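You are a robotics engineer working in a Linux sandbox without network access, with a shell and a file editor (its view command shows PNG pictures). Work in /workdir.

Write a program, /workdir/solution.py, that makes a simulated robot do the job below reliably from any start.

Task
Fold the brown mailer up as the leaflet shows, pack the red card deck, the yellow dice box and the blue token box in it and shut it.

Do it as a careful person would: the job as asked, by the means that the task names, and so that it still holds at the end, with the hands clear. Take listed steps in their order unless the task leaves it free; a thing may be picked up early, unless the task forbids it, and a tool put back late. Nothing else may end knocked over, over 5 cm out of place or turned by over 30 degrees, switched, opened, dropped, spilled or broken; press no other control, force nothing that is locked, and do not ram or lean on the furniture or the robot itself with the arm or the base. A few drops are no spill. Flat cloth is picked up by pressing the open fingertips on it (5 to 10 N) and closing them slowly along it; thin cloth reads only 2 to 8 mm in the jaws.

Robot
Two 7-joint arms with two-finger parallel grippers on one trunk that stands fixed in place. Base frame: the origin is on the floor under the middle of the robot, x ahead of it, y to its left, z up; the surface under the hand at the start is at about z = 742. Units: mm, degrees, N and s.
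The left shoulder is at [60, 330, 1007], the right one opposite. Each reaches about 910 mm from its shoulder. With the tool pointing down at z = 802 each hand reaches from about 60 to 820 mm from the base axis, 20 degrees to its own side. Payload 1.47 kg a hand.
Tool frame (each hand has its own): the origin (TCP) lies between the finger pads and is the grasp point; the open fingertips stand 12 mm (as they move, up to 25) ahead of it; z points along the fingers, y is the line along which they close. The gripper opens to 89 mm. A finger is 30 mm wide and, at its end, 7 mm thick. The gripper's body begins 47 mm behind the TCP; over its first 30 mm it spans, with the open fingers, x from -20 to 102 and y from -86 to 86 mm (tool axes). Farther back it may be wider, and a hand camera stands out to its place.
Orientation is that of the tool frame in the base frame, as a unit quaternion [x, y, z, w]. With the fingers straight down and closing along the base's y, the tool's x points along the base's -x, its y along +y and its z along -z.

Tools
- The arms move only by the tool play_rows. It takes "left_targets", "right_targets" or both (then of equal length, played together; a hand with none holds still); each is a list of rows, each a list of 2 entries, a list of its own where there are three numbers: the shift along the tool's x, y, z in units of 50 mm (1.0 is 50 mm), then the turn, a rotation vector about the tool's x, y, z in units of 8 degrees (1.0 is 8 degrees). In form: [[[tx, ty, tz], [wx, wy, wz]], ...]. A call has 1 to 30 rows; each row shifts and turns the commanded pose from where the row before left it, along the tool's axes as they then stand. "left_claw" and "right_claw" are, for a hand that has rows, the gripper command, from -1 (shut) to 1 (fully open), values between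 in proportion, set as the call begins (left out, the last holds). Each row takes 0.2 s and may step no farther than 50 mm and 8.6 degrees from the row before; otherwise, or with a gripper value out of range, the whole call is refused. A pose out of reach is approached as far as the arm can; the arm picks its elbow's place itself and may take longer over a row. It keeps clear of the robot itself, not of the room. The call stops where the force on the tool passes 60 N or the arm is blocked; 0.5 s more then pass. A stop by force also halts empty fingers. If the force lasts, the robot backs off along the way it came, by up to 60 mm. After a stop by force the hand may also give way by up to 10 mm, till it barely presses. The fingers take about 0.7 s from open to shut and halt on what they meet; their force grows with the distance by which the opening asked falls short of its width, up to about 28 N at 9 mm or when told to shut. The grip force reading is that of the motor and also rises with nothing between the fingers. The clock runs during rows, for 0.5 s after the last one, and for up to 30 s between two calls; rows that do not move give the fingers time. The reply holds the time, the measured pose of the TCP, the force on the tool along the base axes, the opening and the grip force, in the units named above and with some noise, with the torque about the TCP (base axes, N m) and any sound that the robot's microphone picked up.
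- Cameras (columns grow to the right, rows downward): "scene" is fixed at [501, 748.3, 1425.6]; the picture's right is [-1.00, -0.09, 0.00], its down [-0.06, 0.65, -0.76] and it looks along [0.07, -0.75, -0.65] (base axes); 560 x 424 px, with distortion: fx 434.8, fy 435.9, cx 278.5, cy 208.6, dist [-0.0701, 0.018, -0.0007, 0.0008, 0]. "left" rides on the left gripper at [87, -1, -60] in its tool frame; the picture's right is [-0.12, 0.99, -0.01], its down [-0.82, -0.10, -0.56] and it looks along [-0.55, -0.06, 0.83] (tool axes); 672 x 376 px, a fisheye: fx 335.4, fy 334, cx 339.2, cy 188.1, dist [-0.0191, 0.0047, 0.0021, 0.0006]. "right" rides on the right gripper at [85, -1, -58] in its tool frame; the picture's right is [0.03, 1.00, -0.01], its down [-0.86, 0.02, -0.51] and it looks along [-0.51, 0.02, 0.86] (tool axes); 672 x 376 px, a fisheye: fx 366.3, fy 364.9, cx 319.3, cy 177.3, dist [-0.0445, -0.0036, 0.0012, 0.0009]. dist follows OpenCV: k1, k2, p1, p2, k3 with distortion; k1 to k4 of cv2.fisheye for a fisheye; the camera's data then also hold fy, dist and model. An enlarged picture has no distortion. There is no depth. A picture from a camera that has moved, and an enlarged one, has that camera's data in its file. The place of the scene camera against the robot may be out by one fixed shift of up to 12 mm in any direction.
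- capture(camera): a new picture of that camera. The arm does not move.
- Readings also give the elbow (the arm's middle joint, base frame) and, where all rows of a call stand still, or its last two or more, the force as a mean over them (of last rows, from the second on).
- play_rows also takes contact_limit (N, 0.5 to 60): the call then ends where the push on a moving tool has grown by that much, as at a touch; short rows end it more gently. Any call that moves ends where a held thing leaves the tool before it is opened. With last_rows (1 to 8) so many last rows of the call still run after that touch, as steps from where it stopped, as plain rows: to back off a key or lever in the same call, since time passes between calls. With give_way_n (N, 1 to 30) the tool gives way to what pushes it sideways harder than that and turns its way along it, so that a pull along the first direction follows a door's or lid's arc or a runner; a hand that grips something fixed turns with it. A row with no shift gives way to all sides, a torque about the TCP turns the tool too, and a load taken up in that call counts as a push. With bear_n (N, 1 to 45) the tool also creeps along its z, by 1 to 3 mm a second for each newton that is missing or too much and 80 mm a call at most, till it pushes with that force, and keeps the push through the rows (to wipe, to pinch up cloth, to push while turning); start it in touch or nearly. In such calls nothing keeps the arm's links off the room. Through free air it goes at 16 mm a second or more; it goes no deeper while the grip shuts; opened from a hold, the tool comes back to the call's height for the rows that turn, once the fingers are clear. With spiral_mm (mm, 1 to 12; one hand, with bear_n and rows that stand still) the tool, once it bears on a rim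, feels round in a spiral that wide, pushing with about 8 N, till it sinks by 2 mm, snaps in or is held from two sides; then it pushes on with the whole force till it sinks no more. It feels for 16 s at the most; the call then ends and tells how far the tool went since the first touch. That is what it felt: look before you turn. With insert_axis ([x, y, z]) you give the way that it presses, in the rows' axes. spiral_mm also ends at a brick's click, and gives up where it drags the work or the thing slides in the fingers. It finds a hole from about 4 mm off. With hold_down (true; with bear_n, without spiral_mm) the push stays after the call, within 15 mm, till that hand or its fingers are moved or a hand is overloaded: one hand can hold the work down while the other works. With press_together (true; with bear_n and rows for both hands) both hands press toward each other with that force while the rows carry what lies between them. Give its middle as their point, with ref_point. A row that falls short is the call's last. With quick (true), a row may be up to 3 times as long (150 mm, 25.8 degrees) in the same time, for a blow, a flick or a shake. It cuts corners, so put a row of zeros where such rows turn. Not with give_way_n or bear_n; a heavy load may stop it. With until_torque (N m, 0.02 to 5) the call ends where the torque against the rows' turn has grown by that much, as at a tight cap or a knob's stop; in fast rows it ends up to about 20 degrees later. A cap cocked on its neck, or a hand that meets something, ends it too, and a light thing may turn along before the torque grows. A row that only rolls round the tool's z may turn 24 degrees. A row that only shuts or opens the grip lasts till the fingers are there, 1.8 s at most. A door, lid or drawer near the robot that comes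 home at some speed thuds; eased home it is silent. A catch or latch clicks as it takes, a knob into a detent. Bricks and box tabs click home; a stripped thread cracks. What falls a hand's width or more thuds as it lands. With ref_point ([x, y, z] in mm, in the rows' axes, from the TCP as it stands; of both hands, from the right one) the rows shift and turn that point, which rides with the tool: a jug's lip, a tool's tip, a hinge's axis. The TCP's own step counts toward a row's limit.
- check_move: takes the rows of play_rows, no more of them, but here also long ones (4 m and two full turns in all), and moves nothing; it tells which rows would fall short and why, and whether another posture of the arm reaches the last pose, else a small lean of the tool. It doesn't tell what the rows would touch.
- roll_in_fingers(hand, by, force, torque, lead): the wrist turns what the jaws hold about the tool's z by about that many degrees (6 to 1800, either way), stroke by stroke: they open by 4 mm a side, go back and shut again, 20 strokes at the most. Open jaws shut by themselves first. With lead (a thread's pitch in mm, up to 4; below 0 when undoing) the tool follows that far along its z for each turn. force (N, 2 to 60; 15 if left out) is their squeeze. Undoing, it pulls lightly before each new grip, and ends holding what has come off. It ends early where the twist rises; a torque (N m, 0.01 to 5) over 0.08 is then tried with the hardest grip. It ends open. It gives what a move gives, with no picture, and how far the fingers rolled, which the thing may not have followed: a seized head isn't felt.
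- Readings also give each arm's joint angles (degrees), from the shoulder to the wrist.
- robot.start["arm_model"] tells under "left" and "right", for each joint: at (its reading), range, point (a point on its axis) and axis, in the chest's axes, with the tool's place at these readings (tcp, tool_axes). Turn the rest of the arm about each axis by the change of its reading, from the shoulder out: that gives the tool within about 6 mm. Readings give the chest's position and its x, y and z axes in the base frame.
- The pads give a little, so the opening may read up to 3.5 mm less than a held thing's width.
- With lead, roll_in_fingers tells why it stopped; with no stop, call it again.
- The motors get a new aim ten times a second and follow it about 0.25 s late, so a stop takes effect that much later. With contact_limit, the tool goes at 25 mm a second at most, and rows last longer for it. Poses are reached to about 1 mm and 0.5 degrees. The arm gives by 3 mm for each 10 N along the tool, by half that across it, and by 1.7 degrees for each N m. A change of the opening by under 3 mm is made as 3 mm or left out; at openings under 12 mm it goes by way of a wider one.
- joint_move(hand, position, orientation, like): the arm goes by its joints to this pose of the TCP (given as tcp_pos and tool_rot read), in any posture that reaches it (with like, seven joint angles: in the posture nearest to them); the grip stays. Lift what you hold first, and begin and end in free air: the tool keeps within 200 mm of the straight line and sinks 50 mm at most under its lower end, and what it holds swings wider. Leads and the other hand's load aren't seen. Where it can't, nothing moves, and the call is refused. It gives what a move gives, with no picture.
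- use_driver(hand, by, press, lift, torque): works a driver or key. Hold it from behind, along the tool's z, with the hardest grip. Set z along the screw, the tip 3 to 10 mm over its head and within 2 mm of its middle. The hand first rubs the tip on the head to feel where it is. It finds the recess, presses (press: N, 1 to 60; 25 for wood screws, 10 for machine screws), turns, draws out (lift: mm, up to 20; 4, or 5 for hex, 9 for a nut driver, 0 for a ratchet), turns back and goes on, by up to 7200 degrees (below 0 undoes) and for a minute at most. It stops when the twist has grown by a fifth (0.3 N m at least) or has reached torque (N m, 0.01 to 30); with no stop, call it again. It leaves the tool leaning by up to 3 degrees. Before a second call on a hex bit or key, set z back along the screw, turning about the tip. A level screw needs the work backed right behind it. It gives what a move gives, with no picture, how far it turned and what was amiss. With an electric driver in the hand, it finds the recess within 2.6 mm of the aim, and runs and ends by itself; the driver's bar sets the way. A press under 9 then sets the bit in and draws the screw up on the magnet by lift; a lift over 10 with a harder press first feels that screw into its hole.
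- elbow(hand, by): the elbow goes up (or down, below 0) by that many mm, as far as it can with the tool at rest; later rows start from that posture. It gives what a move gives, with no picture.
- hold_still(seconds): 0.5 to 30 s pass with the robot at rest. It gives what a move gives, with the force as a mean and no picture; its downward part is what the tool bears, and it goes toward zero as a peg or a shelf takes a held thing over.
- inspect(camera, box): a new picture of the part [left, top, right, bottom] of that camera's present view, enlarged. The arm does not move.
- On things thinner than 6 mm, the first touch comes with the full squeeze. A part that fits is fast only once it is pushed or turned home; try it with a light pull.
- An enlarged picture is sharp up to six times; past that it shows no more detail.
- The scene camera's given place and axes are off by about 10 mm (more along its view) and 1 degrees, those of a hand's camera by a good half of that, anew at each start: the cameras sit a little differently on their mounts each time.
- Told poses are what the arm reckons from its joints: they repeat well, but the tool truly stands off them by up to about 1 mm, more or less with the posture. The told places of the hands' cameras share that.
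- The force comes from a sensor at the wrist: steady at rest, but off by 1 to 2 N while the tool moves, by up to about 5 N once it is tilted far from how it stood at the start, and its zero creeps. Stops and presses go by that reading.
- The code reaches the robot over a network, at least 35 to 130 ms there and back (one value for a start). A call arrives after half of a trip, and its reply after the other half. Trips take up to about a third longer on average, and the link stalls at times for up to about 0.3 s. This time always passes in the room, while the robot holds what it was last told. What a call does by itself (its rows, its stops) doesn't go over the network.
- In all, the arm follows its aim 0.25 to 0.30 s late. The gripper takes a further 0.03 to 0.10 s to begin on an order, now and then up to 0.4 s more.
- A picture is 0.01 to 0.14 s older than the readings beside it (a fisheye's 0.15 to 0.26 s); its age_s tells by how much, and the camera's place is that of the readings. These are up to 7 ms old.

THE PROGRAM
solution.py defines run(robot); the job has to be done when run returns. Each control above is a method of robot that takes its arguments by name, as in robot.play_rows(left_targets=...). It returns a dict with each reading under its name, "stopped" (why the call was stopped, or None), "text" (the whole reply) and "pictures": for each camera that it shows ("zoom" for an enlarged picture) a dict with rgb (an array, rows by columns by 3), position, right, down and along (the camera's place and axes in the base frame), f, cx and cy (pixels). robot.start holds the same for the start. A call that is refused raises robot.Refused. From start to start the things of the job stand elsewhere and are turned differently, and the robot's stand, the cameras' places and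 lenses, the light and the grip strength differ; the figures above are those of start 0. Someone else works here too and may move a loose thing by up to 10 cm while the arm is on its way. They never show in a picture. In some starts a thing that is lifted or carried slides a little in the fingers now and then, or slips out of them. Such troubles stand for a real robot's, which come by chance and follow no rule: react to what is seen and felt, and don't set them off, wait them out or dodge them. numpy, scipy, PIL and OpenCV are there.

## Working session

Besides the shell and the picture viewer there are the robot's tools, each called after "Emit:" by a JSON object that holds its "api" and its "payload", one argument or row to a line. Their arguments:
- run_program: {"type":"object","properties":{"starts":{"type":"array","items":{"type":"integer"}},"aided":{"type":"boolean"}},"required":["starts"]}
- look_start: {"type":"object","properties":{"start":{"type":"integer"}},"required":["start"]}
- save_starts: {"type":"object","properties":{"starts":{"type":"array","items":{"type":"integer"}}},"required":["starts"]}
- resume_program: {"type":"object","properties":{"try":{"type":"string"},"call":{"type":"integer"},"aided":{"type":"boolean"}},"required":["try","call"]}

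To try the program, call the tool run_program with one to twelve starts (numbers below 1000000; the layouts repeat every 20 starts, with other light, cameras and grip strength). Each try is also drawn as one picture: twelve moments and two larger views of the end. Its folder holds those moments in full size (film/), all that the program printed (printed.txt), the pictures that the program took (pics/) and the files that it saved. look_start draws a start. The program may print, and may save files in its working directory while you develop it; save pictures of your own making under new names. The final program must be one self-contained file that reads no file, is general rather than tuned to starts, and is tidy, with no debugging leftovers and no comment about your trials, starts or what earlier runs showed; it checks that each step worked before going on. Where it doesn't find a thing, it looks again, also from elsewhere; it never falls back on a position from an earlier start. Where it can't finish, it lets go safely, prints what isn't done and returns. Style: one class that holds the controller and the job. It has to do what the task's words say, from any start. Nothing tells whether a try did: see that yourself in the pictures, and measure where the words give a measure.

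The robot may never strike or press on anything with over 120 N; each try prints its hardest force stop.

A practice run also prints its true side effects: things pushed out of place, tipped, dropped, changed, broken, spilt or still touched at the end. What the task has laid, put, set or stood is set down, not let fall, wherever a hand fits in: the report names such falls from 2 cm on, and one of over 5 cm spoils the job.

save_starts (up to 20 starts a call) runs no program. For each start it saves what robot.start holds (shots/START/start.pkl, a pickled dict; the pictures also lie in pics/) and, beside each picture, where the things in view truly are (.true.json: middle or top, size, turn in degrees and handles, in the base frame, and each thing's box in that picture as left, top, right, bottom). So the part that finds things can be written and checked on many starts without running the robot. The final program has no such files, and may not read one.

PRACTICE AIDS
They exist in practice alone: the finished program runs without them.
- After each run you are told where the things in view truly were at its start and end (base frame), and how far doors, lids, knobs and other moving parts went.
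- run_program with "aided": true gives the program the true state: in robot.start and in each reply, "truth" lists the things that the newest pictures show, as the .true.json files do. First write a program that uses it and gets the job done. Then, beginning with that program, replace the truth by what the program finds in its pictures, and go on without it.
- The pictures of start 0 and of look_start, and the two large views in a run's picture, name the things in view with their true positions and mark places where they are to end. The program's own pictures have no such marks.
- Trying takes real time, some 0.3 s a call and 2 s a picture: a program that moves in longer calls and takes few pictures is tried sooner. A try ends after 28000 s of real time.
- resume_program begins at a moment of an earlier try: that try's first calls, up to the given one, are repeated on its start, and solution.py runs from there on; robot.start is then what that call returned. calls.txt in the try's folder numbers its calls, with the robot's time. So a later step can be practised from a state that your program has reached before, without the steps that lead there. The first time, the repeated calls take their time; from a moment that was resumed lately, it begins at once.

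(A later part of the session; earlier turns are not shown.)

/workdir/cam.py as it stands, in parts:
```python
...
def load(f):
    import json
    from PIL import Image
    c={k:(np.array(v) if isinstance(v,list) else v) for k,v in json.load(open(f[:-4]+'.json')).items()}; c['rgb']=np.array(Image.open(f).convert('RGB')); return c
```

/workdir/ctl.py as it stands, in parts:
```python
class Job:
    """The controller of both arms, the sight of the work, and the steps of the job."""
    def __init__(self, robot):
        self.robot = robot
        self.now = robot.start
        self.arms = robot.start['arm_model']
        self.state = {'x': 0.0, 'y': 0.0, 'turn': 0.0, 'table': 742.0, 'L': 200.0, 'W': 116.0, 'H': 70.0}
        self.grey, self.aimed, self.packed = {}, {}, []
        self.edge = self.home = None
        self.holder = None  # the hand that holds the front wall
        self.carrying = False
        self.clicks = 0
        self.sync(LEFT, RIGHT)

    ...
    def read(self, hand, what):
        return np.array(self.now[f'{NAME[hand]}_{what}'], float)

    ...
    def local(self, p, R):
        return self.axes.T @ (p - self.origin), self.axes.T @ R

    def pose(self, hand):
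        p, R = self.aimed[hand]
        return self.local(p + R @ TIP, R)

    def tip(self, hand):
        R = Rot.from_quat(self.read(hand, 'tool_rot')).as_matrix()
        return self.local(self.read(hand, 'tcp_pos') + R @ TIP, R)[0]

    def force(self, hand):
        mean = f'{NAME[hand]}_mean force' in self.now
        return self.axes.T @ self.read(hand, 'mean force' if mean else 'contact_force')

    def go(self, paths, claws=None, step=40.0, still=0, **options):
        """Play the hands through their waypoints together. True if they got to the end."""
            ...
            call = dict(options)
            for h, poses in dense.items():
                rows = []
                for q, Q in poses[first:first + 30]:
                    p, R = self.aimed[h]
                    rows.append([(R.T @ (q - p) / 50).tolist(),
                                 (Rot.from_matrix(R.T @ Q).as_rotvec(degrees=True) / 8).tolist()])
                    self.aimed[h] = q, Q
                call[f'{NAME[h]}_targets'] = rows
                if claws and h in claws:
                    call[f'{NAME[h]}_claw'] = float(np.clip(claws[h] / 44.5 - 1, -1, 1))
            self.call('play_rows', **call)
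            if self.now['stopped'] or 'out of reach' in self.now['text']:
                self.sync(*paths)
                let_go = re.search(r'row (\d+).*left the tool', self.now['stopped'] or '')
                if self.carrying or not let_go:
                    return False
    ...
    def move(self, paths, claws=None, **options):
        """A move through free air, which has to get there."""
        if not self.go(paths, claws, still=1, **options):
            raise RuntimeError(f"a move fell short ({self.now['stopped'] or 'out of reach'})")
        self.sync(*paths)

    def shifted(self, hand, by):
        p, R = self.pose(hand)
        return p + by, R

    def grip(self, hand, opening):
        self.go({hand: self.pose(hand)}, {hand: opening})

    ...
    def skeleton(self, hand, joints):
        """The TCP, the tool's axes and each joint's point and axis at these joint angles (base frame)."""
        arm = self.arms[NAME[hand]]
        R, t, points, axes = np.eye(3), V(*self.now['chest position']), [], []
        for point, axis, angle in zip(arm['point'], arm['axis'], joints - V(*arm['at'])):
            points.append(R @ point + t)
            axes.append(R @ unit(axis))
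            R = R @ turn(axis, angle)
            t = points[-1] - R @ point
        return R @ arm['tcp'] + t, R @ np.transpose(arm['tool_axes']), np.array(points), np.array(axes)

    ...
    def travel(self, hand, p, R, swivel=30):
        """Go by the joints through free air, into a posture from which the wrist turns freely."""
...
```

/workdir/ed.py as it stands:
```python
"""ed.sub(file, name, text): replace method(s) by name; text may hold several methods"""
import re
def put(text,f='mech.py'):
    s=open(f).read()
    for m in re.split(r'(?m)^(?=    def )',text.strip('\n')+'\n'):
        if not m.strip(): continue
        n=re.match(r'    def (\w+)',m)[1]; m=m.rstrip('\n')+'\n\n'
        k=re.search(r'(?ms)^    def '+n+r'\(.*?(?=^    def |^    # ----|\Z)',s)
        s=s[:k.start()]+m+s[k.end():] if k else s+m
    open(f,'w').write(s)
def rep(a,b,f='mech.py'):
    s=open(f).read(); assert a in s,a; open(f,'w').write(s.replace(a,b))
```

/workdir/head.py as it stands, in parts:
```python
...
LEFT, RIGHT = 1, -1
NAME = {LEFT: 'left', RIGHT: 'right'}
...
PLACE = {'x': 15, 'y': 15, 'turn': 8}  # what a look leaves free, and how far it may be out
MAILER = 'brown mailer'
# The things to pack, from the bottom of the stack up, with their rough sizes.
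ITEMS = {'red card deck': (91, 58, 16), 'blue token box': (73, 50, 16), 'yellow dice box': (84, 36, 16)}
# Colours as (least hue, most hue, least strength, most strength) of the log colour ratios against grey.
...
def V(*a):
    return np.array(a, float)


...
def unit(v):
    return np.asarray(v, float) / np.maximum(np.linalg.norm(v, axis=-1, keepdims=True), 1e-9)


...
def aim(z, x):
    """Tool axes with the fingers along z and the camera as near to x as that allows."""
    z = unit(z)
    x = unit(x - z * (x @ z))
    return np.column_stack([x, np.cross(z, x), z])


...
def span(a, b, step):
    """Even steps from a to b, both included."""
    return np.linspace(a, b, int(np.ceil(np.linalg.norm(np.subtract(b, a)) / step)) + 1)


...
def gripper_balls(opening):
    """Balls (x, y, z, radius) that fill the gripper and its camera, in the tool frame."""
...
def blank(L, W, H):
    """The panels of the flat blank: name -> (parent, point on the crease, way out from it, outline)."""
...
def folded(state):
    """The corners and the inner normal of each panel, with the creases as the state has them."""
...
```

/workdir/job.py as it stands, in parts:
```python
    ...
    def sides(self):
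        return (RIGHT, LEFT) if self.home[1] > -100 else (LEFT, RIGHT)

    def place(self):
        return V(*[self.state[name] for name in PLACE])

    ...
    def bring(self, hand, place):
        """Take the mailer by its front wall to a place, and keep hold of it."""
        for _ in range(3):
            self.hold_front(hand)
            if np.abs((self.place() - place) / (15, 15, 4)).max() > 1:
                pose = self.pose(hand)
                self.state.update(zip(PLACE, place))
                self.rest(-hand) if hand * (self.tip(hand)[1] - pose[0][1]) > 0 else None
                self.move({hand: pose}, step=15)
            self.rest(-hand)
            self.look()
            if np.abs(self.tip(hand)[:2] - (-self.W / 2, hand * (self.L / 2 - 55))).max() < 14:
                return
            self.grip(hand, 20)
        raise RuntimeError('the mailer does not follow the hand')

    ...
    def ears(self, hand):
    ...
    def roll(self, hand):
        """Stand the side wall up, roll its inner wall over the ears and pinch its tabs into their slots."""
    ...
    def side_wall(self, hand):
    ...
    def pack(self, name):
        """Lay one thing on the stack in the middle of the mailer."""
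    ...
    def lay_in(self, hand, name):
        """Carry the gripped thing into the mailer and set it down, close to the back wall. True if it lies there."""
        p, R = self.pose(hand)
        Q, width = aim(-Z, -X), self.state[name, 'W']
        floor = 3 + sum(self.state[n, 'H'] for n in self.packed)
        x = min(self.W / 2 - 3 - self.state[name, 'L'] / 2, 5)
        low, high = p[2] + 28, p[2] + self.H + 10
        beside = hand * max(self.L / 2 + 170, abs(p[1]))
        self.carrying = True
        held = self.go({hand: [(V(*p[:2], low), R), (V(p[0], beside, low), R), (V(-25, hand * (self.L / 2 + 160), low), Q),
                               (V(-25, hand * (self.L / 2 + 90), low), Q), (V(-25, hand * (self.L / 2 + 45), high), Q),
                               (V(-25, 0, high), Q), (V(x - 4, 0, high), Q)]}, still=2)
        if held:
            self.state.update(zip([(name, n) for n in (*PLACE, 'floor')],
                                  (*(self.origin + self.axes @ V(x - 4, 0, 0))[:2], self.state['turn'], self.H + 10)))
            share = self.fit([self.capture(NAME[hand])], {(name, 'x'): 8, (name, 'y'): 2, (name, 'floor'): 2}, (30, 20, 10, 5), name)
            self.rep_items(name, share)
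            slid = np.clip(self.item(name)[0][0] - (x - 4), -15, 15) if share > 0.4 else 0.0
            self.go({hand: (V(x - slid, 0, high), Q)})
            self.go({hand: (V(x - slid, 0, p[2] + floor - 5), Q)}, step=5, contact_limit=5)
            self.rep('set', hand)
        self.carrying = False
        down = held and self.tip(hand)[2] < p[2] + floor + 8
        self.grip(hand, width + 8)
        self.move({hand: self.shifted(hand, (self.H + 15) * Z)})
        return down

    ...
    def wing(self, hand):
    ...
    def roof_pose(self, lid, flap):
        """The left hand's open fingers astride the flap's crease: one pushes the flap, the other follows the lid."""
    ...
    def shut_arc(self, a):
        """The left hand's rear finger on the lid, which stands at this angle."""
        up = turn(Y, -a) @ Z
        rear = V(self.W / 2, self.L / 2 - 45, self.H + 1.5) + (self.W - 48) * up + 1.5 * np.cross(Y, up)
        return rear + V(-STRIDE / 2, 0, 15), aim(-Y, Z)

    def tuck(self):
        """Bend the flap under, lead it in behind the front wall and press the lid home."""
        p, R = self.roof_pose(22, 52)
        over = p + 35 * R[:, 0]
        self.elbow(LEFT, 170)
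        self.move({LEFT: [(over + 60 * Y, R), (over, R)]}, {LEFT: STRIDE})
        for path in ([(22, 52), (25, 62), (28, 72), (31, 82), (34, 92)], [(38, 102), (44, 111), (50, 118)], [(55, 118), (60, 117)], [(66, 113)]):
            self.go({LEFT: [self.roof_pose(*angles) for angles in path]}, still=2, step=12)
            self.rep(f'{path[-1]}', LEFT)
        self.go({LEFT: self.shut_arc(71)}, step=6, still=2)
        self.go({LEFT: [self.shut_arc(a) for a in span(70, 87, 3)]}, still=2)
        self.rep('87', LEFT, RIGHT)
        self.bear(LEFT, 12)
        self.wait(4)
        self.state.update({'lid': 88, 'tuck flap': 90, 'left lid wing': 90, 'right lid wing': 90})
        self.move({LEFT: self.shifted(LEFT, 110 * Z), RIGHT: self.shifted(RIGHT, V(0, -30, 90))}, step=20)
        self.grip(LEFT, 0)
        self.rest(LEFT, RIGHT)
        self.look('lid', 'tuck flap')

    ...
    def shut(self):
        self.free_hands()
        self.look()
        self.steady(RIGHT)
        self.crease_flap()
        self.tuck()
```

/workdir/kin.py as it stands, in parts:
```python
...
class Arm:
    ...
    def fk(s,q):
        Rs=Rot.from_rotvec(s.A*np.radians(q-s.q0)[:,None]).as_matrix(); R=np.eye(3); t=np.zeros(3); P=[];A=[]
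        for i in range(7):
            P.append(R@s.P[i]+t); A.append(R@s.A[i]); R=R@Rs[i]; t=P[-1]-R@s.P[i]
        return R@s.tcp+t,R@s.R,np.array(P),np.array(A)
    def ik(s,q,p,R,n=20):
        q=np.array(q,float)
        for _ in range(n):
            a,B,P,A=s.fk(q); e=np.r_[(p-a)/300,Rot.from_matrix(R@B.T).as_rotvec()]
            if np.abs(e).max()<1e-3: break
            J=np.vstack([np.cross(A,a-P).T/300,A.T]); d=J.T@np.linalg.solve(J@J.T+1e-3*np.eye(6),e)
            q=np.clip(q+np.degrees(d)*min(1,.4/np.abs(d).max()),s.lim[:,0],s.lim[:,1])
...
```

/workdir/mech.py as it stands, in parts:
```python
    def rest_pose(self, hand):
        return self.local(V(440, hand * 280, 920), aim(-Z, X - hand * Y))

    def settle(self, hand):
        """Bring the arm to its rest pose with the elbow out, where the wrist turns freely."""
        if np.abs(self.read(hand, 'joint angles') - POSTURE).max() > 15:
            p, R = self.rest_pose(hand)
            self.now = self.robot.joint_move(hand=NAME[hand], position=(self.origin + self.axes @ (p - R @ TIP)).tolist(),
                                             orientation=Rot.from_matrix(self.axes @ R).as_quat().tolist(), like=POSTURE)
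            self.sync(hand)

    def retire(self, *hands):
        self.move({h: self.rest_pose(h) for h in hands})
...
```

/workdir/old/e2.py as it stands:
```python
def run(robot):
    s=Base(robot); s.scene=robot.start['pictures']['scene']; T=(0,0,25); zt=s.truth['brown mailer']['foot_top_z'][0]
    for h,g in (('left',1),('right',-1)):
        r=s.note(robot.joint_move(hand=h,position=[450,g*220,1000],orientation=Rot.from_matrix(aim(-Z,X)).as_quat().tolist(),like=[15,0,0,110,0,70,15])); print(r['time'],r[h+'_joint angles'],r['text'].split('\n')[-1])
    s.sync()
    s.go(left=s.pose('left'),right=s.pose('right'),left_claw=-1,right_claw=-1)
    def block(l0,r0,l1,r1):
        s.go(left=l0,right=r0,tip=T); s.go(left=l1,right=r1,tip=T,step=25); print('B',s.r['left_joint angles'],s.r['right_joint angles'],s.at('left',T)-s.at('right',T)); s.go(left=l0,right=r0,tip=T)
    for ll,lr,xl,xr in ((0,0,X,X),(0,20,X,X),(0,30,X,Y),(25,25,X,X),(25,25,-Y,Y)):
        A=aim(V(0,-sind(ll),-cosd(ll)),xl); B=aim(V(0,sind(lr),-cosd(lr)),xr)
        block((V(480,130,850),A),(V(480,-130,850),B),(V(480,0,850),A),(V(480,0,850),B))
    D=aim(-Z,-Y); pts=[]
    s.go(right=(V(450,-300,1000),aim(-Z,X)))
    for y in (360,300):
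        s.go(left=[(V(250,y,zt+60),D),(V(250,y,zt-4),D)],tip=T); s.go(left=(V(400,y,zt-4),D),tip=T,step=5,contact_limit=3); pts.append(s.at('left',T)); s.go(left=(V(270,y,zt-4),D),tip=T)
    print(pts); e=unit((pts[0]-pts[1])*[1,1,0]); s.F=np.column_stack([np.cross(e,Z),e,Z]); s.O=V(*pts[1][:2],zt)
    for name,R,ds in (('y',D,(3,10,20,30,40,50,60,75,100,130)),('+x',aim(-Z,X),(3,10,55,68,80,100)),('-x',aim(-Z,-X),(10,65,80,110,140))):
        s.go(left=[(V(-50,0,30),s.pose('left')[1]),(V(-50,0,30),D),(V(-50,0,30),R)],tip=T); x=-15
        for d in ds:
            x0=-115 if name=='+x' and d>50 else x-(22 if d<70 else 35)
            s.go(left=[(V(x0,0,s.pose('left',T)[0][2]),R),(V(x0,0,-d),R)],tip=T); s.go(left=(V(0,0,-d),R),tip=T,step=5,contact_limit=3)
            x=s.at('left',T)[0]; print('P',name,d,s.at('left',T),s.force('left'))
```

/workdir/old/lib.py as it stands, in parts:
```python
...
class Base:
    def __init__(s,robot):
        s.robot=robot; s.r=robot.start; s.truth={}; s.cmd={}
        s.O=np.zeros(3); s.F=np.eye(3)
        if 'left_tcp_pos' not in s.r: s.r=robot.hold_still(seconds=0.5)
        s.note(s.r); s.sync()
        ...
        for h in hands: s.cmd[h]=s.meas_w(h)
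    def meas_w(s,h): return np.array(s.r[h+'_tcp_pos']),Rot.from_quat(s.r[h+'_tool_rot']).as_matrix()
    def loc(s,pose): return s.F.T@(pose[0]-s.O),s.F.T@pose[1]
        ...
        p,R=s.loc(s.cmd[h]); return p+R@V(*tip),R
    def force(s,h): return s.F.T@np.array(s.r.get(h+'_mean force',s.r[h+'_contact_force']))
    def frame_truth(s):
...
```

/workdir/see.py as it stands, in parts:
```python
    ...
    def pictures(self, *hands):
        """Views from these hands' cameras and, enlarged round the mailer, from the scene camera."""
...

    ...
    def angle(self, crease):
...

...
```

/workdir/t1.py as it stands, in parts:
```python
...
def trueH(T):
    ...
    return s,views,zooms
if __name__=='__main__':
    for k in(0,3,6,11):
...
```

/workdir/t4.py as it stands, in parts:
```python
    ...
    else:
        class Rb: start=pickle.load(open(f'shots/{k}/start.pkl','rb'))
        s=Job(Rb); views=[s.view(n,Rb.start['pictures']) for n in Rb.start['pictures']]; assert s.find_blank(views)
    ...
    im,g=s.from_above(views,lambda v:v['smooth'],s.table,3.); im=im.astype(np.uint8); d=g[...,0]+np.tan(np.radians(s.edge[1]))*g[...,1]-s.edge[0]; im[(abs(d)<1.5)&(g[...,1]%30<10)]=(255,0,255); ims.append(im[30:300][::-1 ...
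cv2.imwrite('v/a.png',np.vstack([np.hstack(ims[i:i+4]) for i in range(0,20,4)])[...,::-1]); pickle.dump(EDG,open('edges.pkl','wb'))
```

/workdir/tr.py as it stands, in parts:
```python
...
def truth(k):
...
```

```bash
cd /workdir && python3 - <<'E'
from ed import *
f='job.py'
rep("""        for path in ([(22, 52), (25, 62), (28, 72), (31, 82), (34, 92)], [(38, 102), (44, 111), (50, 118)], [(55, 118), (60, 117)], [(66, 113)]):
            self.go({LEFT: [self.roof_pose(*angles) for angles in path]}, still=2, step=12)
            self.rep(f'{path[-1]}', LEFT)
        self.go({LEFT: self.shut_arc(71)}, step=6, still=2)
        self.go({LEFT: [self.shut_arc(a) for a in span(70, 87, 3)]}, still=2)
""","""        apex = 2 * np.degrees(np.arcsin((self.H - 6) / 2 / (self.W - 4.5)))
        entry = V(90 - apex, 90 + apex / 2)  # lid and flap as the flap's edge just passes the front wall
        for path in (span((22, 52), entry + (-20, -4), 10), [entry + by for by in ((-14, 5), (-8, 12), (-3, 12), (2, 11), (8, 7))]):
            self.go({LEFT: [self.roof_pose(*angles) for angles in path]}, still=2, step=12)
            self.rep(f'{path[-1]}', LEFT)
        self.go({LEFT: self.shut_arc(entry[0] + 13)}, step=6, still=2)
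        self.go({LEFT: [self.shut_arc(a) for a in span(entry[0] + 13, 87, 3)]}, still=2)
""",f)
rep("x = min(self.W / 2 - 3 - self.state[name, 'L'] / 2, 5)","x = self.W / 2 - max(3 + self.state[name, 'L'] / 2, 49)",f)
rep("""                pose = self.pose(hand)
                self.state.update(zip(PLACE, place))
                self.rest(-hand) if hand * (self.tip(hand)[1] - pose[0][1]) > 0 else None
                self.move({hand: pose}, step=15)
""","""                poses = {hand: self.pose(hand), -hand: self.pose(-hand)}
                self.state.update(zip(PLACE, place))
                self.move({hand: poses[hand], -hand: self.rest_pose(-hand)}, step=15)
""".replace("poses = {hand: self.pose(hand), -hand: self.pose(-hand)}","pose = self.pose(hand)").replace("poses[hand]","pose"),f)
put('''
    def rest_pose(self, hand):
        """Where the hand waits, with its camera overlooking the work."""
        p = V(np.clip(self.origin[0] - 90, 410, 520), np.clip(self.origin[1] + hand * 210, -350, 350), self.table + 320)
        return self.local(p, aim(-Z, -X - hand * 0.25 * Y))

    def rest(self, *hands):
        for hand in sorted(hands, key=lambda h: -h * self.origin[1]):
            p, R = self.rest_pose(hand)
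            if np.linalg.norm(self.tip(hand) - p) > 25 or np.abs(self.pose(hand)[1] - R).max() > 0.1:
                self.travel(hand, p, R)
''','ctl.py')
rep("'blue token box': (73, 50, 16), 'yellow dice box': (84, 36, 16)}","'yellow dice box': (84, 36, 16), 'blue token box': (73, 50, 16)}",'head.py')
E
cat > tail.py <<'E'
    # ---- the whole job

    def steps(self):
        """The steps in the leaflet's order, each with what is still to do from it on."""
        yield 'finding the mailer', self.survey
        yield 'raising the front and back walls', self.long_walls
        first, second = self.sides()
        for hand in (second, first):
            yield f'folding the {NAME[hand]} ears', lambda: self.ears(hand)
        for hand in (first, second):
            yield f'rolling the {NAME[hand]} side wall', lambda: self.side_wall(hand)
        yield 'letting go of the mailer', self.free_hands
        for name in ITEMS:
            yield f'packing the {name}', lambda: self.pack(name)
        for hand in (RIGHT, LEFT):
            yield f'folding the {NAME[hand]} wing', lambda: self.wing(hand)
        yield 'shutting the lid', self.shut

    def back_off(self):
        """Let go of whatever is held and lift the hands clear."""
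        self.carrying = False
        for hand in NAME:
            self.grip(hand, min(self.read(hand, 'opening') + 20, 89))
            self.go({hand: self.shifted(hand, -70 * self.pose(hand)[1][:, 2])}, step=10, contact_limit=15)
            self.go({hand: self.shifted(hand, 60 * Z)}, step=10, contact_limit=15)

    def run(self):
        for what, step in self.steps():
            try:
                step()
            except (RuntimeError, self.robot.Refused) as trouble:
                print(f'Not done: {what} and all that follows it, because {trouble}.')
                self.back_off()
                return
        print('Done: the mailer is folded, packed and shut.')


def run(robot):
    Job(robot).run()
E
cat > dev.py <<'E'

import pickle,time
np.set_printoptions(precision=1,suppress=True,linewidth=200)
SH=lambda n:''.join(w[0] for w in n.split()).upper()
class Spy:
    def __init__(s,robot):
        s.robot=robot; s.Refused=robot.Refused; s.truth={}; s.fresh={}; s.n=0; s.start=robot.start; s.note(s.start); s.f=open('log.txt','w')
        if 'arm_model' not in s.start: s.start=dict(s.hold_still(seconds=0.5),arm_model=None)
    def log(s,*a): print(*a,file=s.f,flush=True)
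    def note(s,r,add=False):
        t={t['name'].replace('brown mailer ',''):t for t in r.get('truth',[])}; s.fresh={**s.fresh,**t} if add else t; s.truth.update(t)
    def __getattr__(s,name):
        def f(**kw):
            r=getattr(s.robot,name)(**kw); s.n+=1; s.note(r,name in('capture','inspect'))
            if name in('play_rows','joint_move','hold_still'):
                extra=[l[:100] for l in r['text'].split('\n') if not l.startswith(('left_','right_','time','chest','left joints','right joints','stops so'))]
                if extra: s.log('   #',s.n,extra)
            return r
        return f
class Dev(Job):
    def ang(s):
        F=s.robot.fresh; m=F.get('brown mailer')
        return ' '.join(f"{SH(n)}={t['now']:.0f}" for n,t in sorted(F.items()) if 'now' in t and abs(t['now'])>1.5 and (abs(t['now']-90)>1.5 or n in('lid','tuck flap')))+(f" M={s.axes.T@(V(*m['centre'])-s.origin)} {m['yaw']+90-s.state['turn']:.0f} t{m['tilt']}" if m else '')
    def rep(s,tag,*hands):
        s.robot.log(f"[{s.robot.n} {s.now['time']:.0f}s]",tag,*[f"{NAME[h][0]}:{s.tip(h)} f{s.force(h)} o{s.read(h,'opening'):.0f}" for h in hands],s.ang())
    def rep_look(s,views,share):
        F=s.robot.fresh; m=F.get('brown mailer')
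        s.robot.log(f"[{s.robot.n} {s.now['time']:.0f}s] LOOK {share:.2f} {s.place()}",f"err{s.place()-V(*m['centre'][:2],m['yaw']+90)}" if m else '',*[f"{SH(n)}={s.angle(n):.0f}"+(f"({F[n]['now']:.0f})" if n in F and abs(F[n]['now']-s.angle(n))>2.5 else '') for n in list(blank(1,1,1))[1:] if min(abs(s.angle(n)),abs(s.angle(n)-90))>2.5 or n in F and abs(F[n]['now']-s.angle(n))>2.5])
        pickle.dump(dict(s.saved(),now={k:v for k,v in s.now.items() if k!='pictures'},truth=F),open(f'look{s.robot.n:03d}.pkl','wb'))
    def rep_items(s,name=None,share=0):
        o=[]
        for n in [name] if name else [n for n in ITEMS if n not in s.packed]:
            e=V(*[s.state.get((n,i),0) for i in('x','y','turn','L','W')]); t=s.robot.fresh.get(n)
            if t: e-=V(*t['centre'][:2],t['yaw'],*t['size'][:2]); e[2]=(e[2]+90)%180-90
            o.append(f"{n[:3]}{' err' if t else ''}{e}")
        s.robot.log(f'[{s.robot.n}] items {share:.2f}',*o)
    def saved(s):
        d={k:v for k,v in s.__dict__.items() if k not in('robot','now','aimed','scene')}
        d['scene']={k:v for k,v in s.scene.items() if np.size(v)<20}; return d
def run(robot):
    s=Dev(Spy(robot)); t0=time.process_time()
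    if SAVED:
        s.__dict__.update(pickle.loads(SAVED)); s.scene['free']=np.zeros((424,560))
    for i,(what,step) in enumerate(s.steps()):
        if not FIRST<=i<=LAST: continue
        s.robot.log('==',i,what,'after call',s.robot.n)
        if i: pickle.dump(s.saved(),open(f'step{i}.pkl','wb'))
        try: step()
        except (RuntimeError,robot.Refused) as e:
            print('TROUBLE',i,what,e); s.rep(f'TROUBLE {e}',LEFT,RIGHT); s.robot.log(s.read(1,'joint angles'),s.read(-1,'joint angles')); s.pictures(LEFT,RIGHT); break
        if i==0: s.robot.log('dims',V(s.L,s.W,s.H,s.table),V(*s.edge))
    print('cpu',round(time.process_time()-t0))
E
cat > build.py <<'E'
"""build.py [first last [run dir with stepN.pkl]] | final"""
import sys,re,glob
def source(): return ''.join(open(f'/workdir/{f}.py').read() for f in('head','ctl','see','job','tail'))
if __name__=='__main__':
    a=sys.argv[1:]; s=source()
    if a==['final']: s=re.sub(r'(?m)^ *self\.rep(_\w+)?\(.*\n','',s)
    else:
        first,last=map(int,a[:2]) if a else (0,99)
        saved=open(glob.glob(f'runs/{a[2]}/**/step{first}.pkl',recursive=True)[0],'rb').read() if first else None
        s+=f"FIRST,LAST,SAVED={first},{last},{saved!r}\n"+open('dev.py').read()
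    compile(s,'solution.py','exec'); open('solution.py','w').write(s); print('built',len(s.split('\n')))
E
cat > mock.py <<'E'
"""Kinematic mock over the layouts: python3 mock.py "range(20)" [threshold scale]"""
import pickle,sys,inspect,build
from kin import Arm
from t1 import truth,trueH
exec(build.source())
np.set_printoptions(precision=0,suppress=True,linewidth=200)
EDG=pickle.load(open('edges.pkl','rb')); C,B=130,270
DIS={0:[(525,-495,C),(675,-525,B)],1:[(816,370,B),(675,-615,C)],2:[(750,600,C),(660,-540,B)],3:[(945,240,B),(540,-750,B),(411,-677,C)],4:[(810,-470,B),(714,-470,B),(457,-413,C)],5:[(750,660,B),(585,-510,B)],6:[(990,120,C),(570,-760,B)],7:[(615,615,B)],8:[(675,-650,B),(585,-660,B),(397,-588,B)],9:[(576,480,C),(810,-510,B)],10:[(900,-700,C)],11:[(816,486,C),(825,-534,C),(615,-600,B),(516,-600,B)],12:[(600,570,B),(675,-591,C)],13:[(1000,-400,C)],14:[(720,630,B),(750,-570,B)],15:[(840,444,B)],16:[(690,-690,B),(465,-744,B)],17:[(604,-327,C)],18:[(870,-444,C)],19:[(684,294,C),(810,195,C)]}
def seg(a,b,r0,r1,d=30): return span((*a,r0),(*b,r1),d)
def gap(A,B): return (np.linalg.norm(A[:,None,:3]-B[None,:,:3],axis=2)-A[:,None,3]-B[None,:,3]).min()
GB={}
def swivel(h,P):
    u=unit(P[4]-P[1]); up=unit(Z-u*u[2]); e=P[3]-P[1]
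    return np.degrees(np.arctan2(e@np.cross(up,u)*(1 if h=='left' else -1),e@up))
def card_gap(job,S):
    P=(S[:,:3]-job.origin)@job.axes; best=(1e3,'')
    for name,(c,n) in folded(job.state).items():
        if c[:,2].max()<8: continue
        e=np.roll(c,-1,0)-c; d=P[:,None]-c; t=((d*e).sum(2)/(e*e).sum(1)).clip(0,1); edge=np.linalg.norm(d-t[...,None]*e,axis=2).min(1)
        w=(d*np.cross(n,e)).sum(2); ins=(w>=0).all(1)|(w<=0).all(1); g=np.where(ins,np.abs(d[:,0]@n),edge)-S[:,3]-1.5; best=min(best,(g.min(),f'{name} r{S[g.argmin(),3]:.0f}'))
    return best
class Mock:
    class Refused(Exception): pass
    def __init__(s,k):
        st=pickle.load(open(f'shots/{k}/start.pkl','rb')); s.k=k; s.A={h:Arm(st['arm_model'][h]) for h in('left','right')}
        s.q={h:a.q0.copy() for h,a in s.A.items()}; s.g={h:89. for h in s.A}; s.t=0; s.log={}; s.cmd={h:a.fk(a.q0)[:2] for h,a in s.A.items()}; s.start=dict(s.reply(),arm_model=st['arm_model']); s.S={}
    def reply(s):
        r={'stopped':None,'text':'','time':s.t,'chest position':[0,0,1007]}
        for h,(p,R) in s.cmd.items(): r.update({h+'_tcp_pos':p,h+'_tool_rot':Rot.from_matrix(R).as_quat(),h+'_contact_force':np.random.randn(3)*9,h+'_opening':s.g[h]+3,h+'_joint angles':s.q[h],h+'_elbow':s.A[h].fk(s.q[h])[2][3]})
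        return r
    def spheres(s,h):
        p,R,P,A=s.A[h].fk(s.q[h]); g=round(s.g[h]); G=GB.setdefault(g,gripper_balls(g)) if g not in GB else GB[g]; G=np.hstack([G[:,:3]@R.T+p,G[:,3:]])
        k=P[4]+A[4]*240*np.sign((P[3]-P[4])@A[4])
        return np.vstack([G,seg(P[3],k,55,45),seg(k,P[4],42,45),seg(P[4],P[6]-R[:,2]*((P[6]-P[4])@R[:,2]),50,45)]),P
    def check(s,err,kind):
        j=s.job; f=sys._getframe(2); names=[]
        while f.f_code.co_name in('call','go','move','travel','rest','grip','bear','elbow'): names.append(f.f_code.co_name); f=f.f_back
        where=(s.step,f.f_lineno-OFF,f.f_code.co_name+'.'+names[-1])
        def note(key,v,info=''): s.log[where+(key,)]=min(s.log.get(where+(key,),(1e3,'')),(round(float(v)),info))
        for h in s.A:
            if h in err or h not in s.S: s.S[h]=s.spheres(h)
        big=lambda a:a[a[:,3]>4.9]
        note('arms',gap(big(s.S['left'][0]),big(s.S['right'][0]))-15)
        for h in err:
            q=s.q[h]; a,P=s.S[h]; c=h[0].upper(); m=np.minimum(q-s.A[h].lim[:,0],s.A[h].lim[:,1]-q)
            note(c+'err',3-err[h]*300); note(c+'lim',m.min()-6,f'J{m.argmin()+1}')
            note(c+'body',min((np.hypot(np.maximum(a[:,0]-162,0),np.maximum(np.abs(a[:,2]-725)-15,0))-a[:,3]).min(),gap(np.vstack([big(a[:-20]),a[-5:]]),np.vstack([seg(P[0]-[0,0,260],P[0],60,60),seg(P[0],P[2],55,50)])))-20)
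            note(c+'tab',(a[a[:,3]>8.5,2]-a[a[:,3]>8.5,3]).min()-j.table-8)
            note(c+'wall',min((a[:,1]-a[:,3]).min(),P[2][1]-48)-min(-605,j.home[1]-600)-25)
            note(c+'dis',min((np.hypot(np.maximum(np.hypot(a[:,0]-x,a[:,1]-y)-50,0),np.maximum(a[:,2]-j.table-z,0))-a[:,3]).min() for x,y,z in DIS[s.k])-20)
            if kind=='rows': note(c+'sing',min(abs(q[1])-6,abs(q[5])-12,q[3]-25),f'{q[[1,3,5]]}')
            if kind=='joint': g=card_gap(j,a); note(c+'card',g[0]-20,g[1])
            elif 'move' in names and j.holder!={'L':1,'R':-1}[c]: g=card_gap(j,a[a[:,3]>5.5]); note(c+'card',g[0]-3,g[1])
    def play_rows(s,**k):
        hs=[h for h in s.A if h+'_targets' in k]
        for h in hs:
            if h+'_claw' in k: s.g[h]=(k[h+'_claw']+1)*44.5
        for i in range(len(k[hs[0]+'_targets'])):
            err={}
            for h in hs:
                t,w=map(np.array,k[h+'_targets'][i]); p,R=s.cmd[h]
                assert np.linalg.norm(t)<=1.0001 and np.linalg.norm(w)*8<=8.6,(t,w)
                s.cmd[h]=(p+R@t*50,R@Rot.from_rotvec(w*8,degrees=True).as_matrix())
                if np.abs([t,w]).max()>1e-4: s.q[h],err[h]=s.A[h].ik(s.q[h],*s.cmd[h])
            s.t+=.2
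            if err: s.check(err,'rows')
        s.t+=.6; return s.reply()
    def joint_move(s,hand,position,orientation,like):
        s.cmd[hand]=(V(*position),Rot.from_quat(orientation).as_matrix()); q,e=s.A[hand].ik(like,*s.cmd[hand],n=60); s.t+=1+np.abs(q-s.q[hand]).max()/40
        for s.q[hand] in np.linspace(s.q[hand],q,9)[1:]: s.check({hand:e},'joint')
        return s.reply()
    def elbow(s,hand,by):
        a=s.A[hand]; z0=a.fk(s.q[hand])[2][3][2]
        for i in range(200):
            p,R,P,A=a.fk(s.q[hand]); d=z0+by-P[3][2]
            if abs(d)<3: break
            n=np.linalg.svd(np.vstack([np.cross(A,p-P).T/300,A.T]))[2][-1]; dz=a.fk(s.q[hand]+n)[2][3][2]-P[3][2]
            s.q[hand],e=a.ik(s.q[hand]+n*np.sign(dz*d)*1.5,*s.cmd[hand])
        s.t+=2; return s.reply()
    def hold_still(s,seconds): s.t+=seconds; return s.reply()
OFF=sum(len(open(f+'.py').readlines()) for f in('head','ctl','see'))
class M(Job):
    def survey(s):
        T=truth(s.robot.k); m=T[MAILER]; s.state.update(x=m['centre'][0],y=m['centre'][1],turn=m['yaw']+90,table=m['centre'][2]-1.5,L=m['size'][0],W=m['size'][1],H=trueH(T)); s.home=s.origin; s.edge=EDG[s.robot.k]; s.slid=[]
        for n in ITEMS: s.state.update({(n,i):v for i,v in zip([*PLACE,'floor',*'LWH'],[*T[n]['centre'][:2],T[n]['yaw'],0,*T[n]['size']])})
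        s.go({h:s.pose(h) for h in NAME},dict.fromkeys(NAME,0)); s.rest(1,-1)
    def look(s,*a,**k): s.robot.t+=2
    def find_items(s): s.robot.t+=3
    def rep(s,*a): pass
    rep_items=capture=pictures=rep
    def fit(s,*a): return 0
    def still_there(s,*a): return True
    def slide(s,name,spot):
        s.slid.append(f"{name[:3]}{V(s.state[name,'x'],s.state[name,'y'])}>{spot[:2]}@{s.robot.step}"); Job.slide(s,name,spot); s.state[name,'x'],s.state[name,'y']=spot[:2]
def one(k):
    r=Mock(k); s=r.job=M(r)
    for i,(what,step) in enumerate(s.steps()):
        r.step=' '.join(what.split()[2:4])
        if i<=LAST:
            try: step()
            except RuntimeError as e: print(k,what,e)
    return k,r.log,r.t,s.slid
if __name__=='__main__':
    from multiprocessing import Pool
    LAST=int(sys.argv[2]) if len(sys.argv)>2 else 99; out={}
    for k,log,t,slid in Pool(2).map(one,eval(sys.argv[1])):
        if len(sys.argv)>3: print(k,round(t),*slid)
        for w,v in log.items():
            if v[0]<0: out.setdefault(w[1:],[]).append((v[0],k,v[1]))
    for w in sorted(out):
        v=sorted(out[w]); ks=list(dict.fromkeys(k for _,k,_ in v)); print(*w,v[0][0],v[0][2],f'n={len(ks)}',ks[:6])
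E
export OMP_NUM_THREADS=1 OPENBLAS_NUM_THREADS=1; time python3 mock.py "range(20)" 99 v
```

```text
0 686 red[476. 301.]>[395. 395.]@front and blu[ 754. -122.]>[ 720. -235.]@front and
1 640
2 648
3 720 blu[826.  52.]>[690. 140.]@front and yel[ 468. -482.]>[ 450. -545.]@front and red[ 626. -414.]>[ 645. -470.]@front and blu[690. 140.]>[650. 240.]@red card
4 646
5 672 yel[ 654. -205.]>[ 680. -225.]@red card
6 726 yel[788.  15.]>[690. 140.]@front and red[ 525. -533.]>[ 510. -570.]@front and blu[ 556. -422.]>[ 660. -520.]@front and yel[690. 140.]>[535. 245.]@red card
7 687 yel[624. 408.]>[625. 440.]@front and blu[774. -74.]>[ 720. -355.]@front and
8 660 red[682. 248.]>[705. 260.]@front and
9 665 yel[ 515. -329.]>[ 515. -375.]@front and
10 662 blu[ 625. -348.]>[ 660. -390.]@red card
11 668 yel[ 849. -301.]>[ 520. -345.]@front and
12 674 blu[ 638. -293.]>[ 690. -225.]@red card
13 660 red[ 532. -316.]>[ 530. -350.]@red card
14 642
15 705 blu[766. 222.]>[710. 220.]@front and red[ 657. -430.]>[ 675. -450.]@front and yel[ 475. -411.]>[ 390. -495.]@front and
16 682 yel[ 532. -520.]>[ 575. -525.]@front and red[664. 124.]>[695. 150.]@red card
17 722 blu[ 657. -134.]>[ 685. -150.]@front and yel[832.  37.]>[ 720. -310.]@front and red[739. 499.]>[700. 490.]@front and blu[ 685. -150.]>[ 585. -250.]@red card
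18 660 yel[ 573. -216.]>[ 555. -245.]@red card
19 686 red[ 524. -528.]>[ 515. -570.]@front and yel[637. 132.]>[605. 240.]@red card
167 slide.go Ldis -11  n=1 [19]
167 slide.go Lsing -7 [ 40. 108.   5.] n=1 [3]
167 slide.go Rdis -56  n=1 [17]
167 slide.go Rsing -12 [ 27. 127.   0.] n=2 [11, 17]
171 slide.move Ldis -8  n=1 [19]
171 slide.move Lsing -6 [ -0. 125.  52.] n=2 [6, 3]
171 slide.move Rdis -40  n=1 [17]
171 slide.move Rerr -31  n=1 [11]
171 slide.move Rlim -6 J5 n=1 [11]
171 slide.move Rsing -10 [ 50. 110.   2.] n=2 [17, 11]
191 pin.move Rcard -5 front wall r10 n=9 [1, 11, 14, 17, 9, 10]
191 pin.move Rsing -2 [  4. 140.  40.] n=3 [15, 6, 16]
207 hold_front.move Lsing -3 [ 30. 138.   9.] n=3 [16, 15, 19]
207 hold_front.move Rcard -13 right lid wing r9 n=12 [1, 11, 14, 17, 9, 18]
207 hold_front.move Rsing -1 [ 25. 156.  11.] n=1 [8]
208 hold_front.go Lsing -6 [ 34. 133.   6.] n=5 [15, 16, 6, 19, 3]
208 hold_front.go Rsing -7 [ 26. 155.   5.] n=5 [8, 14, 7, 13, 15]
209 hold_front.go Lsing -7 [ 32. 136.   5.] n=7 [16, 15, 19, 6, 3, 8]
209 hold_front.go Rsing -7 [ 26. 155.   5.] n=6 [8, 14, 2, 7, 13, 15]
218 let_go.move Rcard -11 right lid wing r10 n=10 [1, 11, 14, 17, 9, 18]
227 bring.move Lsing -6 [-0. 97. 83.] n=5 [3, 16, 6, 15, 19]
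227 bring.move Rsing -6 [ 0. 98. 82.] n=8 [18, 4, 17, 5, 2, 7]
257 drag.move Lsing -6 [  0. 140.  40.] n=1 [5]
288 front_wall.travel Llim -3 J4 n=3 [14, 5, 4]
289 front_wall.move Llim -1 J4 n=2 [5, 14]
289 front_wall.move Ltab -5  n=20 [0, 1, 2, 3, 4, 5]
290 front_wall.go Ltab -5  n=20 [0, 1, 2, 3, 4, 5]
320 start_back_wall.move Ldis -5  n=1 [19]
320 start_back_wall.move Rsing -5 [ 46. 143.   7.] n=4 [5, 7, 4, 14]
323 start_back_wall.go Rsing -5 [ 43. 143.   7.] n=4 [7, 5, 4, 14]
331 start_back_wall.move Rsing -3 [ -3. 141.  43.] n=1 [6]
383 ear.move Lcard -18 left lid wing r15 n=20 [6, 7, 8, 19, 0, 4]
383 ear.move Lsing -12 [ 37. 142.  -0.] n=20 [3, 6, 0, 8, 10, 12]
383 ear.move Rcard -18 right lid wing r15 n=20 [6, 7, 8, 19, 0, 4]
383 ear.move Rsing -12 [ 34. 158.   0.] n=20 [0, 7, 9, 13, 18, 4]
384 ear.go Lsing -12 [ 34. 154.   0.] n=20 [0, 1, 3, 6, 9, 10]
384 ear.go Rsing -12 [ 34. 154.  -0.] n=20 [0, 2, 4, 5, 7, 8]
390 ear.go Lsing -10 [ 32. 129.   2.] n=20 [8, 9, 13, 0, 2, 1]
390 ear.go Rsing -10 [ 32. 127.   2.] n=20 [2, 8, 9, 13, 0, 14]
393 ear.move Lsing -4 [ 36. 130.   8.] n=11 [9, 16, 19, 1, 6, 8]
393 ear.move Rsing -4 [ 36. 130.   8.] n=7 [2, 7, 14, 4, 5, 13]
418 raise_side.travel Llim -1 J7 n=3 [5, 14, 18]
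418 raise_side.travel Rlim -2 J7 n=3 [16, 1, 19]
419 raise_side.move Llim -5 J7 n=8 [5, 14, 4, 7, 17, 18]
419 raise_side.move Rlim -6 J7 n=11 [16, 1, 19, 6, 15, 3]
421 raise_side.move Llim -3 J7 n=7 [5, 14, 17, 4, 7, 18]
421 raise_side.move Lsing -2 [ 45. 132.  10.] n=2 [15, 19]
421 raise_side.move Rlim -4 J7 n=8 [16, 1, 19, 6, 15, 3]
421 raise_side.move Rsing -1 [ 45. 133.  11.] n=1 [4]
424 raise_side.go Llim -3 J7 n=6 [14, 4, 5, 7, 17, 18]
424 raise_side.go Lsing -1 [ 44. 132.  11.] n=1 [15]
424 raise_side.go Rlim -3 J7 n=7 [16, 1, 15, 19, 3, 6]
426 raise_side.go Llim -5 J7 n=4 [5, 14, 4, 7]
426 raise_side.go Rlim -6 J7 n=4 [16, 15, 1, 19]
426 raise_side.go Rsing -2 [  4. 133.  45.] n=1 [16]
428 raise_side.move Llim -6 J7 n=6 [5, 4, 14, 7, 18, 17]
428 raise_side.move Rlim -6 J7 n=8 [16, 15, 1, 6, 10, 19]
452 roll.move Llim -5 J7 n=4 [4, 5, 7, 14]
452 roll.move Rlim -4 J7 n=3 [15, 16, 6]
452 roll.move Rwall -12  n=6 [14, 2, 5, 18, 7, 13]
453 roll.go Llim -2 J7 n=3 [4, 5, 7]
453 roll.go Rlim -2 J7 n=2 [16, 15]
454 roll.move Lsing -3 [  3. 131.  48.] n=3 [5, 4, 14]
454 roll.move Rsing -4 [  2. 130.  49.] n=1 [16]
471 roll.move Lsing -5 [ -1. 126.  54.] n=3 [4, 7, 14]
471 roll.move Rsing -5 [  1. 127.  53.] n=1 [15]
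479 side_wall.rest Llim -1 J7 n=1 [5]
479 side_wall.rest Rlim -1 J7 n=1 [16]
498 pack.move Rlim -6 J3 n=2 [8, 14]
498 pack.move Rsing -6 [  0. 111.  69.] n=3 [8, 1, 12]
499 pack.rest Rlim -2 J3 n=2 [8, 14]
511 take.travel Rlim -10 J7 n=3 [3, 19, 1]
512 take.move Ldis -24  n=1 [19]
512 take.move Rdis -24  n=1 [17]
512 take.move Rerr -13  n=1 [14]
512 take.move Rlim -6 J7 n=4 [3, 14, 19, 1]
512 take.move Rsing -5 [ -1. 138.  42.] n=1 [14]
517 take.move Ldis -31  n=1 [19]
517 take.move Rdis -32  n=2 [17, 3]
517 take.move Rerr -36  n=1 [14]
517 take.move Rlim -6 J7 n=2 [14, 3]
517 take.move Rsing -5 [ -1. 150.  30.] n=3 [15, 8, 16]
518 take.go Ldis -31  n=1 [19]
518 take.go Lsing -6 [ -0. 155.  24.] n=1 [0]
518 take.go Rdis -38  n=2 [17, 3]
518 take.go Rerr -21  n=1 [14]
518 take.go Rlim -6 J3 n=1 [14]
518 take.go Rsing -3 [ -3. 150.  29.] n=2 [15, 8]
536 lay_in.go Ldis -30  n=1 [19]
536 lay_in.go Llim -5 J7 n=1 [0]
536 lay_in.go Lsing -5 [ -1. 149.  30.] n=1 [0]
536 lay_in.go Rdis -40  n=1 [17]
536 lay_in.go Rerr -48  n=4 [8, 16, 15, 14]
536 lay_in.go Rlim -6 J1 n=6 [8, 12, 14, 15, 16, 1]
536 lay_in.go Rsing -6 [ -0. 139.  41.] n=4 [8, 15, 12, 16]
536 lay_in.go Rwall -43  n=3 [0, 7, 2]
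545 lay_in.go Rlim -6 J3 n=2 [14, 8]
546 lay_in.go Rlim -6 J3 n=2 [8, 14]
551 lay_in.move Rlim -6 J3 n=2 [8, 14]
610 crease_flap.go Lsing -7 [ 92. 126.   5.] n=5 [6, 19, 15, 16, 3]
613 crease_flap.go Lsing -6 [ 90. 126.   6.] n=5 [6, 19, 15, 16, 3]
644 tuck.go Lerr -34  n=5 [15, 16, 19, 3, 6]
644 tuck.go Llim -6 J7 n=7 [3, 6, 15, 16, 19, 1]
644 tuck.go Lsing -4 [ 95. 121.   8.] n=3 [6, 15, 19]
646 tuck.go Llim -6 J7 n=5 [16, 3, 19, 15, 6]
646 tuck.go Lsing -4 [ 94. 121.   8.] n=3 [6, 15, 19]
647 tuck.go Lsing -3 [ 92. 121.   9.] n=3 [6, 15, 19]
652 tuck.move Lsing -8 [ 85. 125.   4.] n=3 [6, 15, 19]
real	0m52.211s
user	1m35.356s
sys	0m0.255s
```

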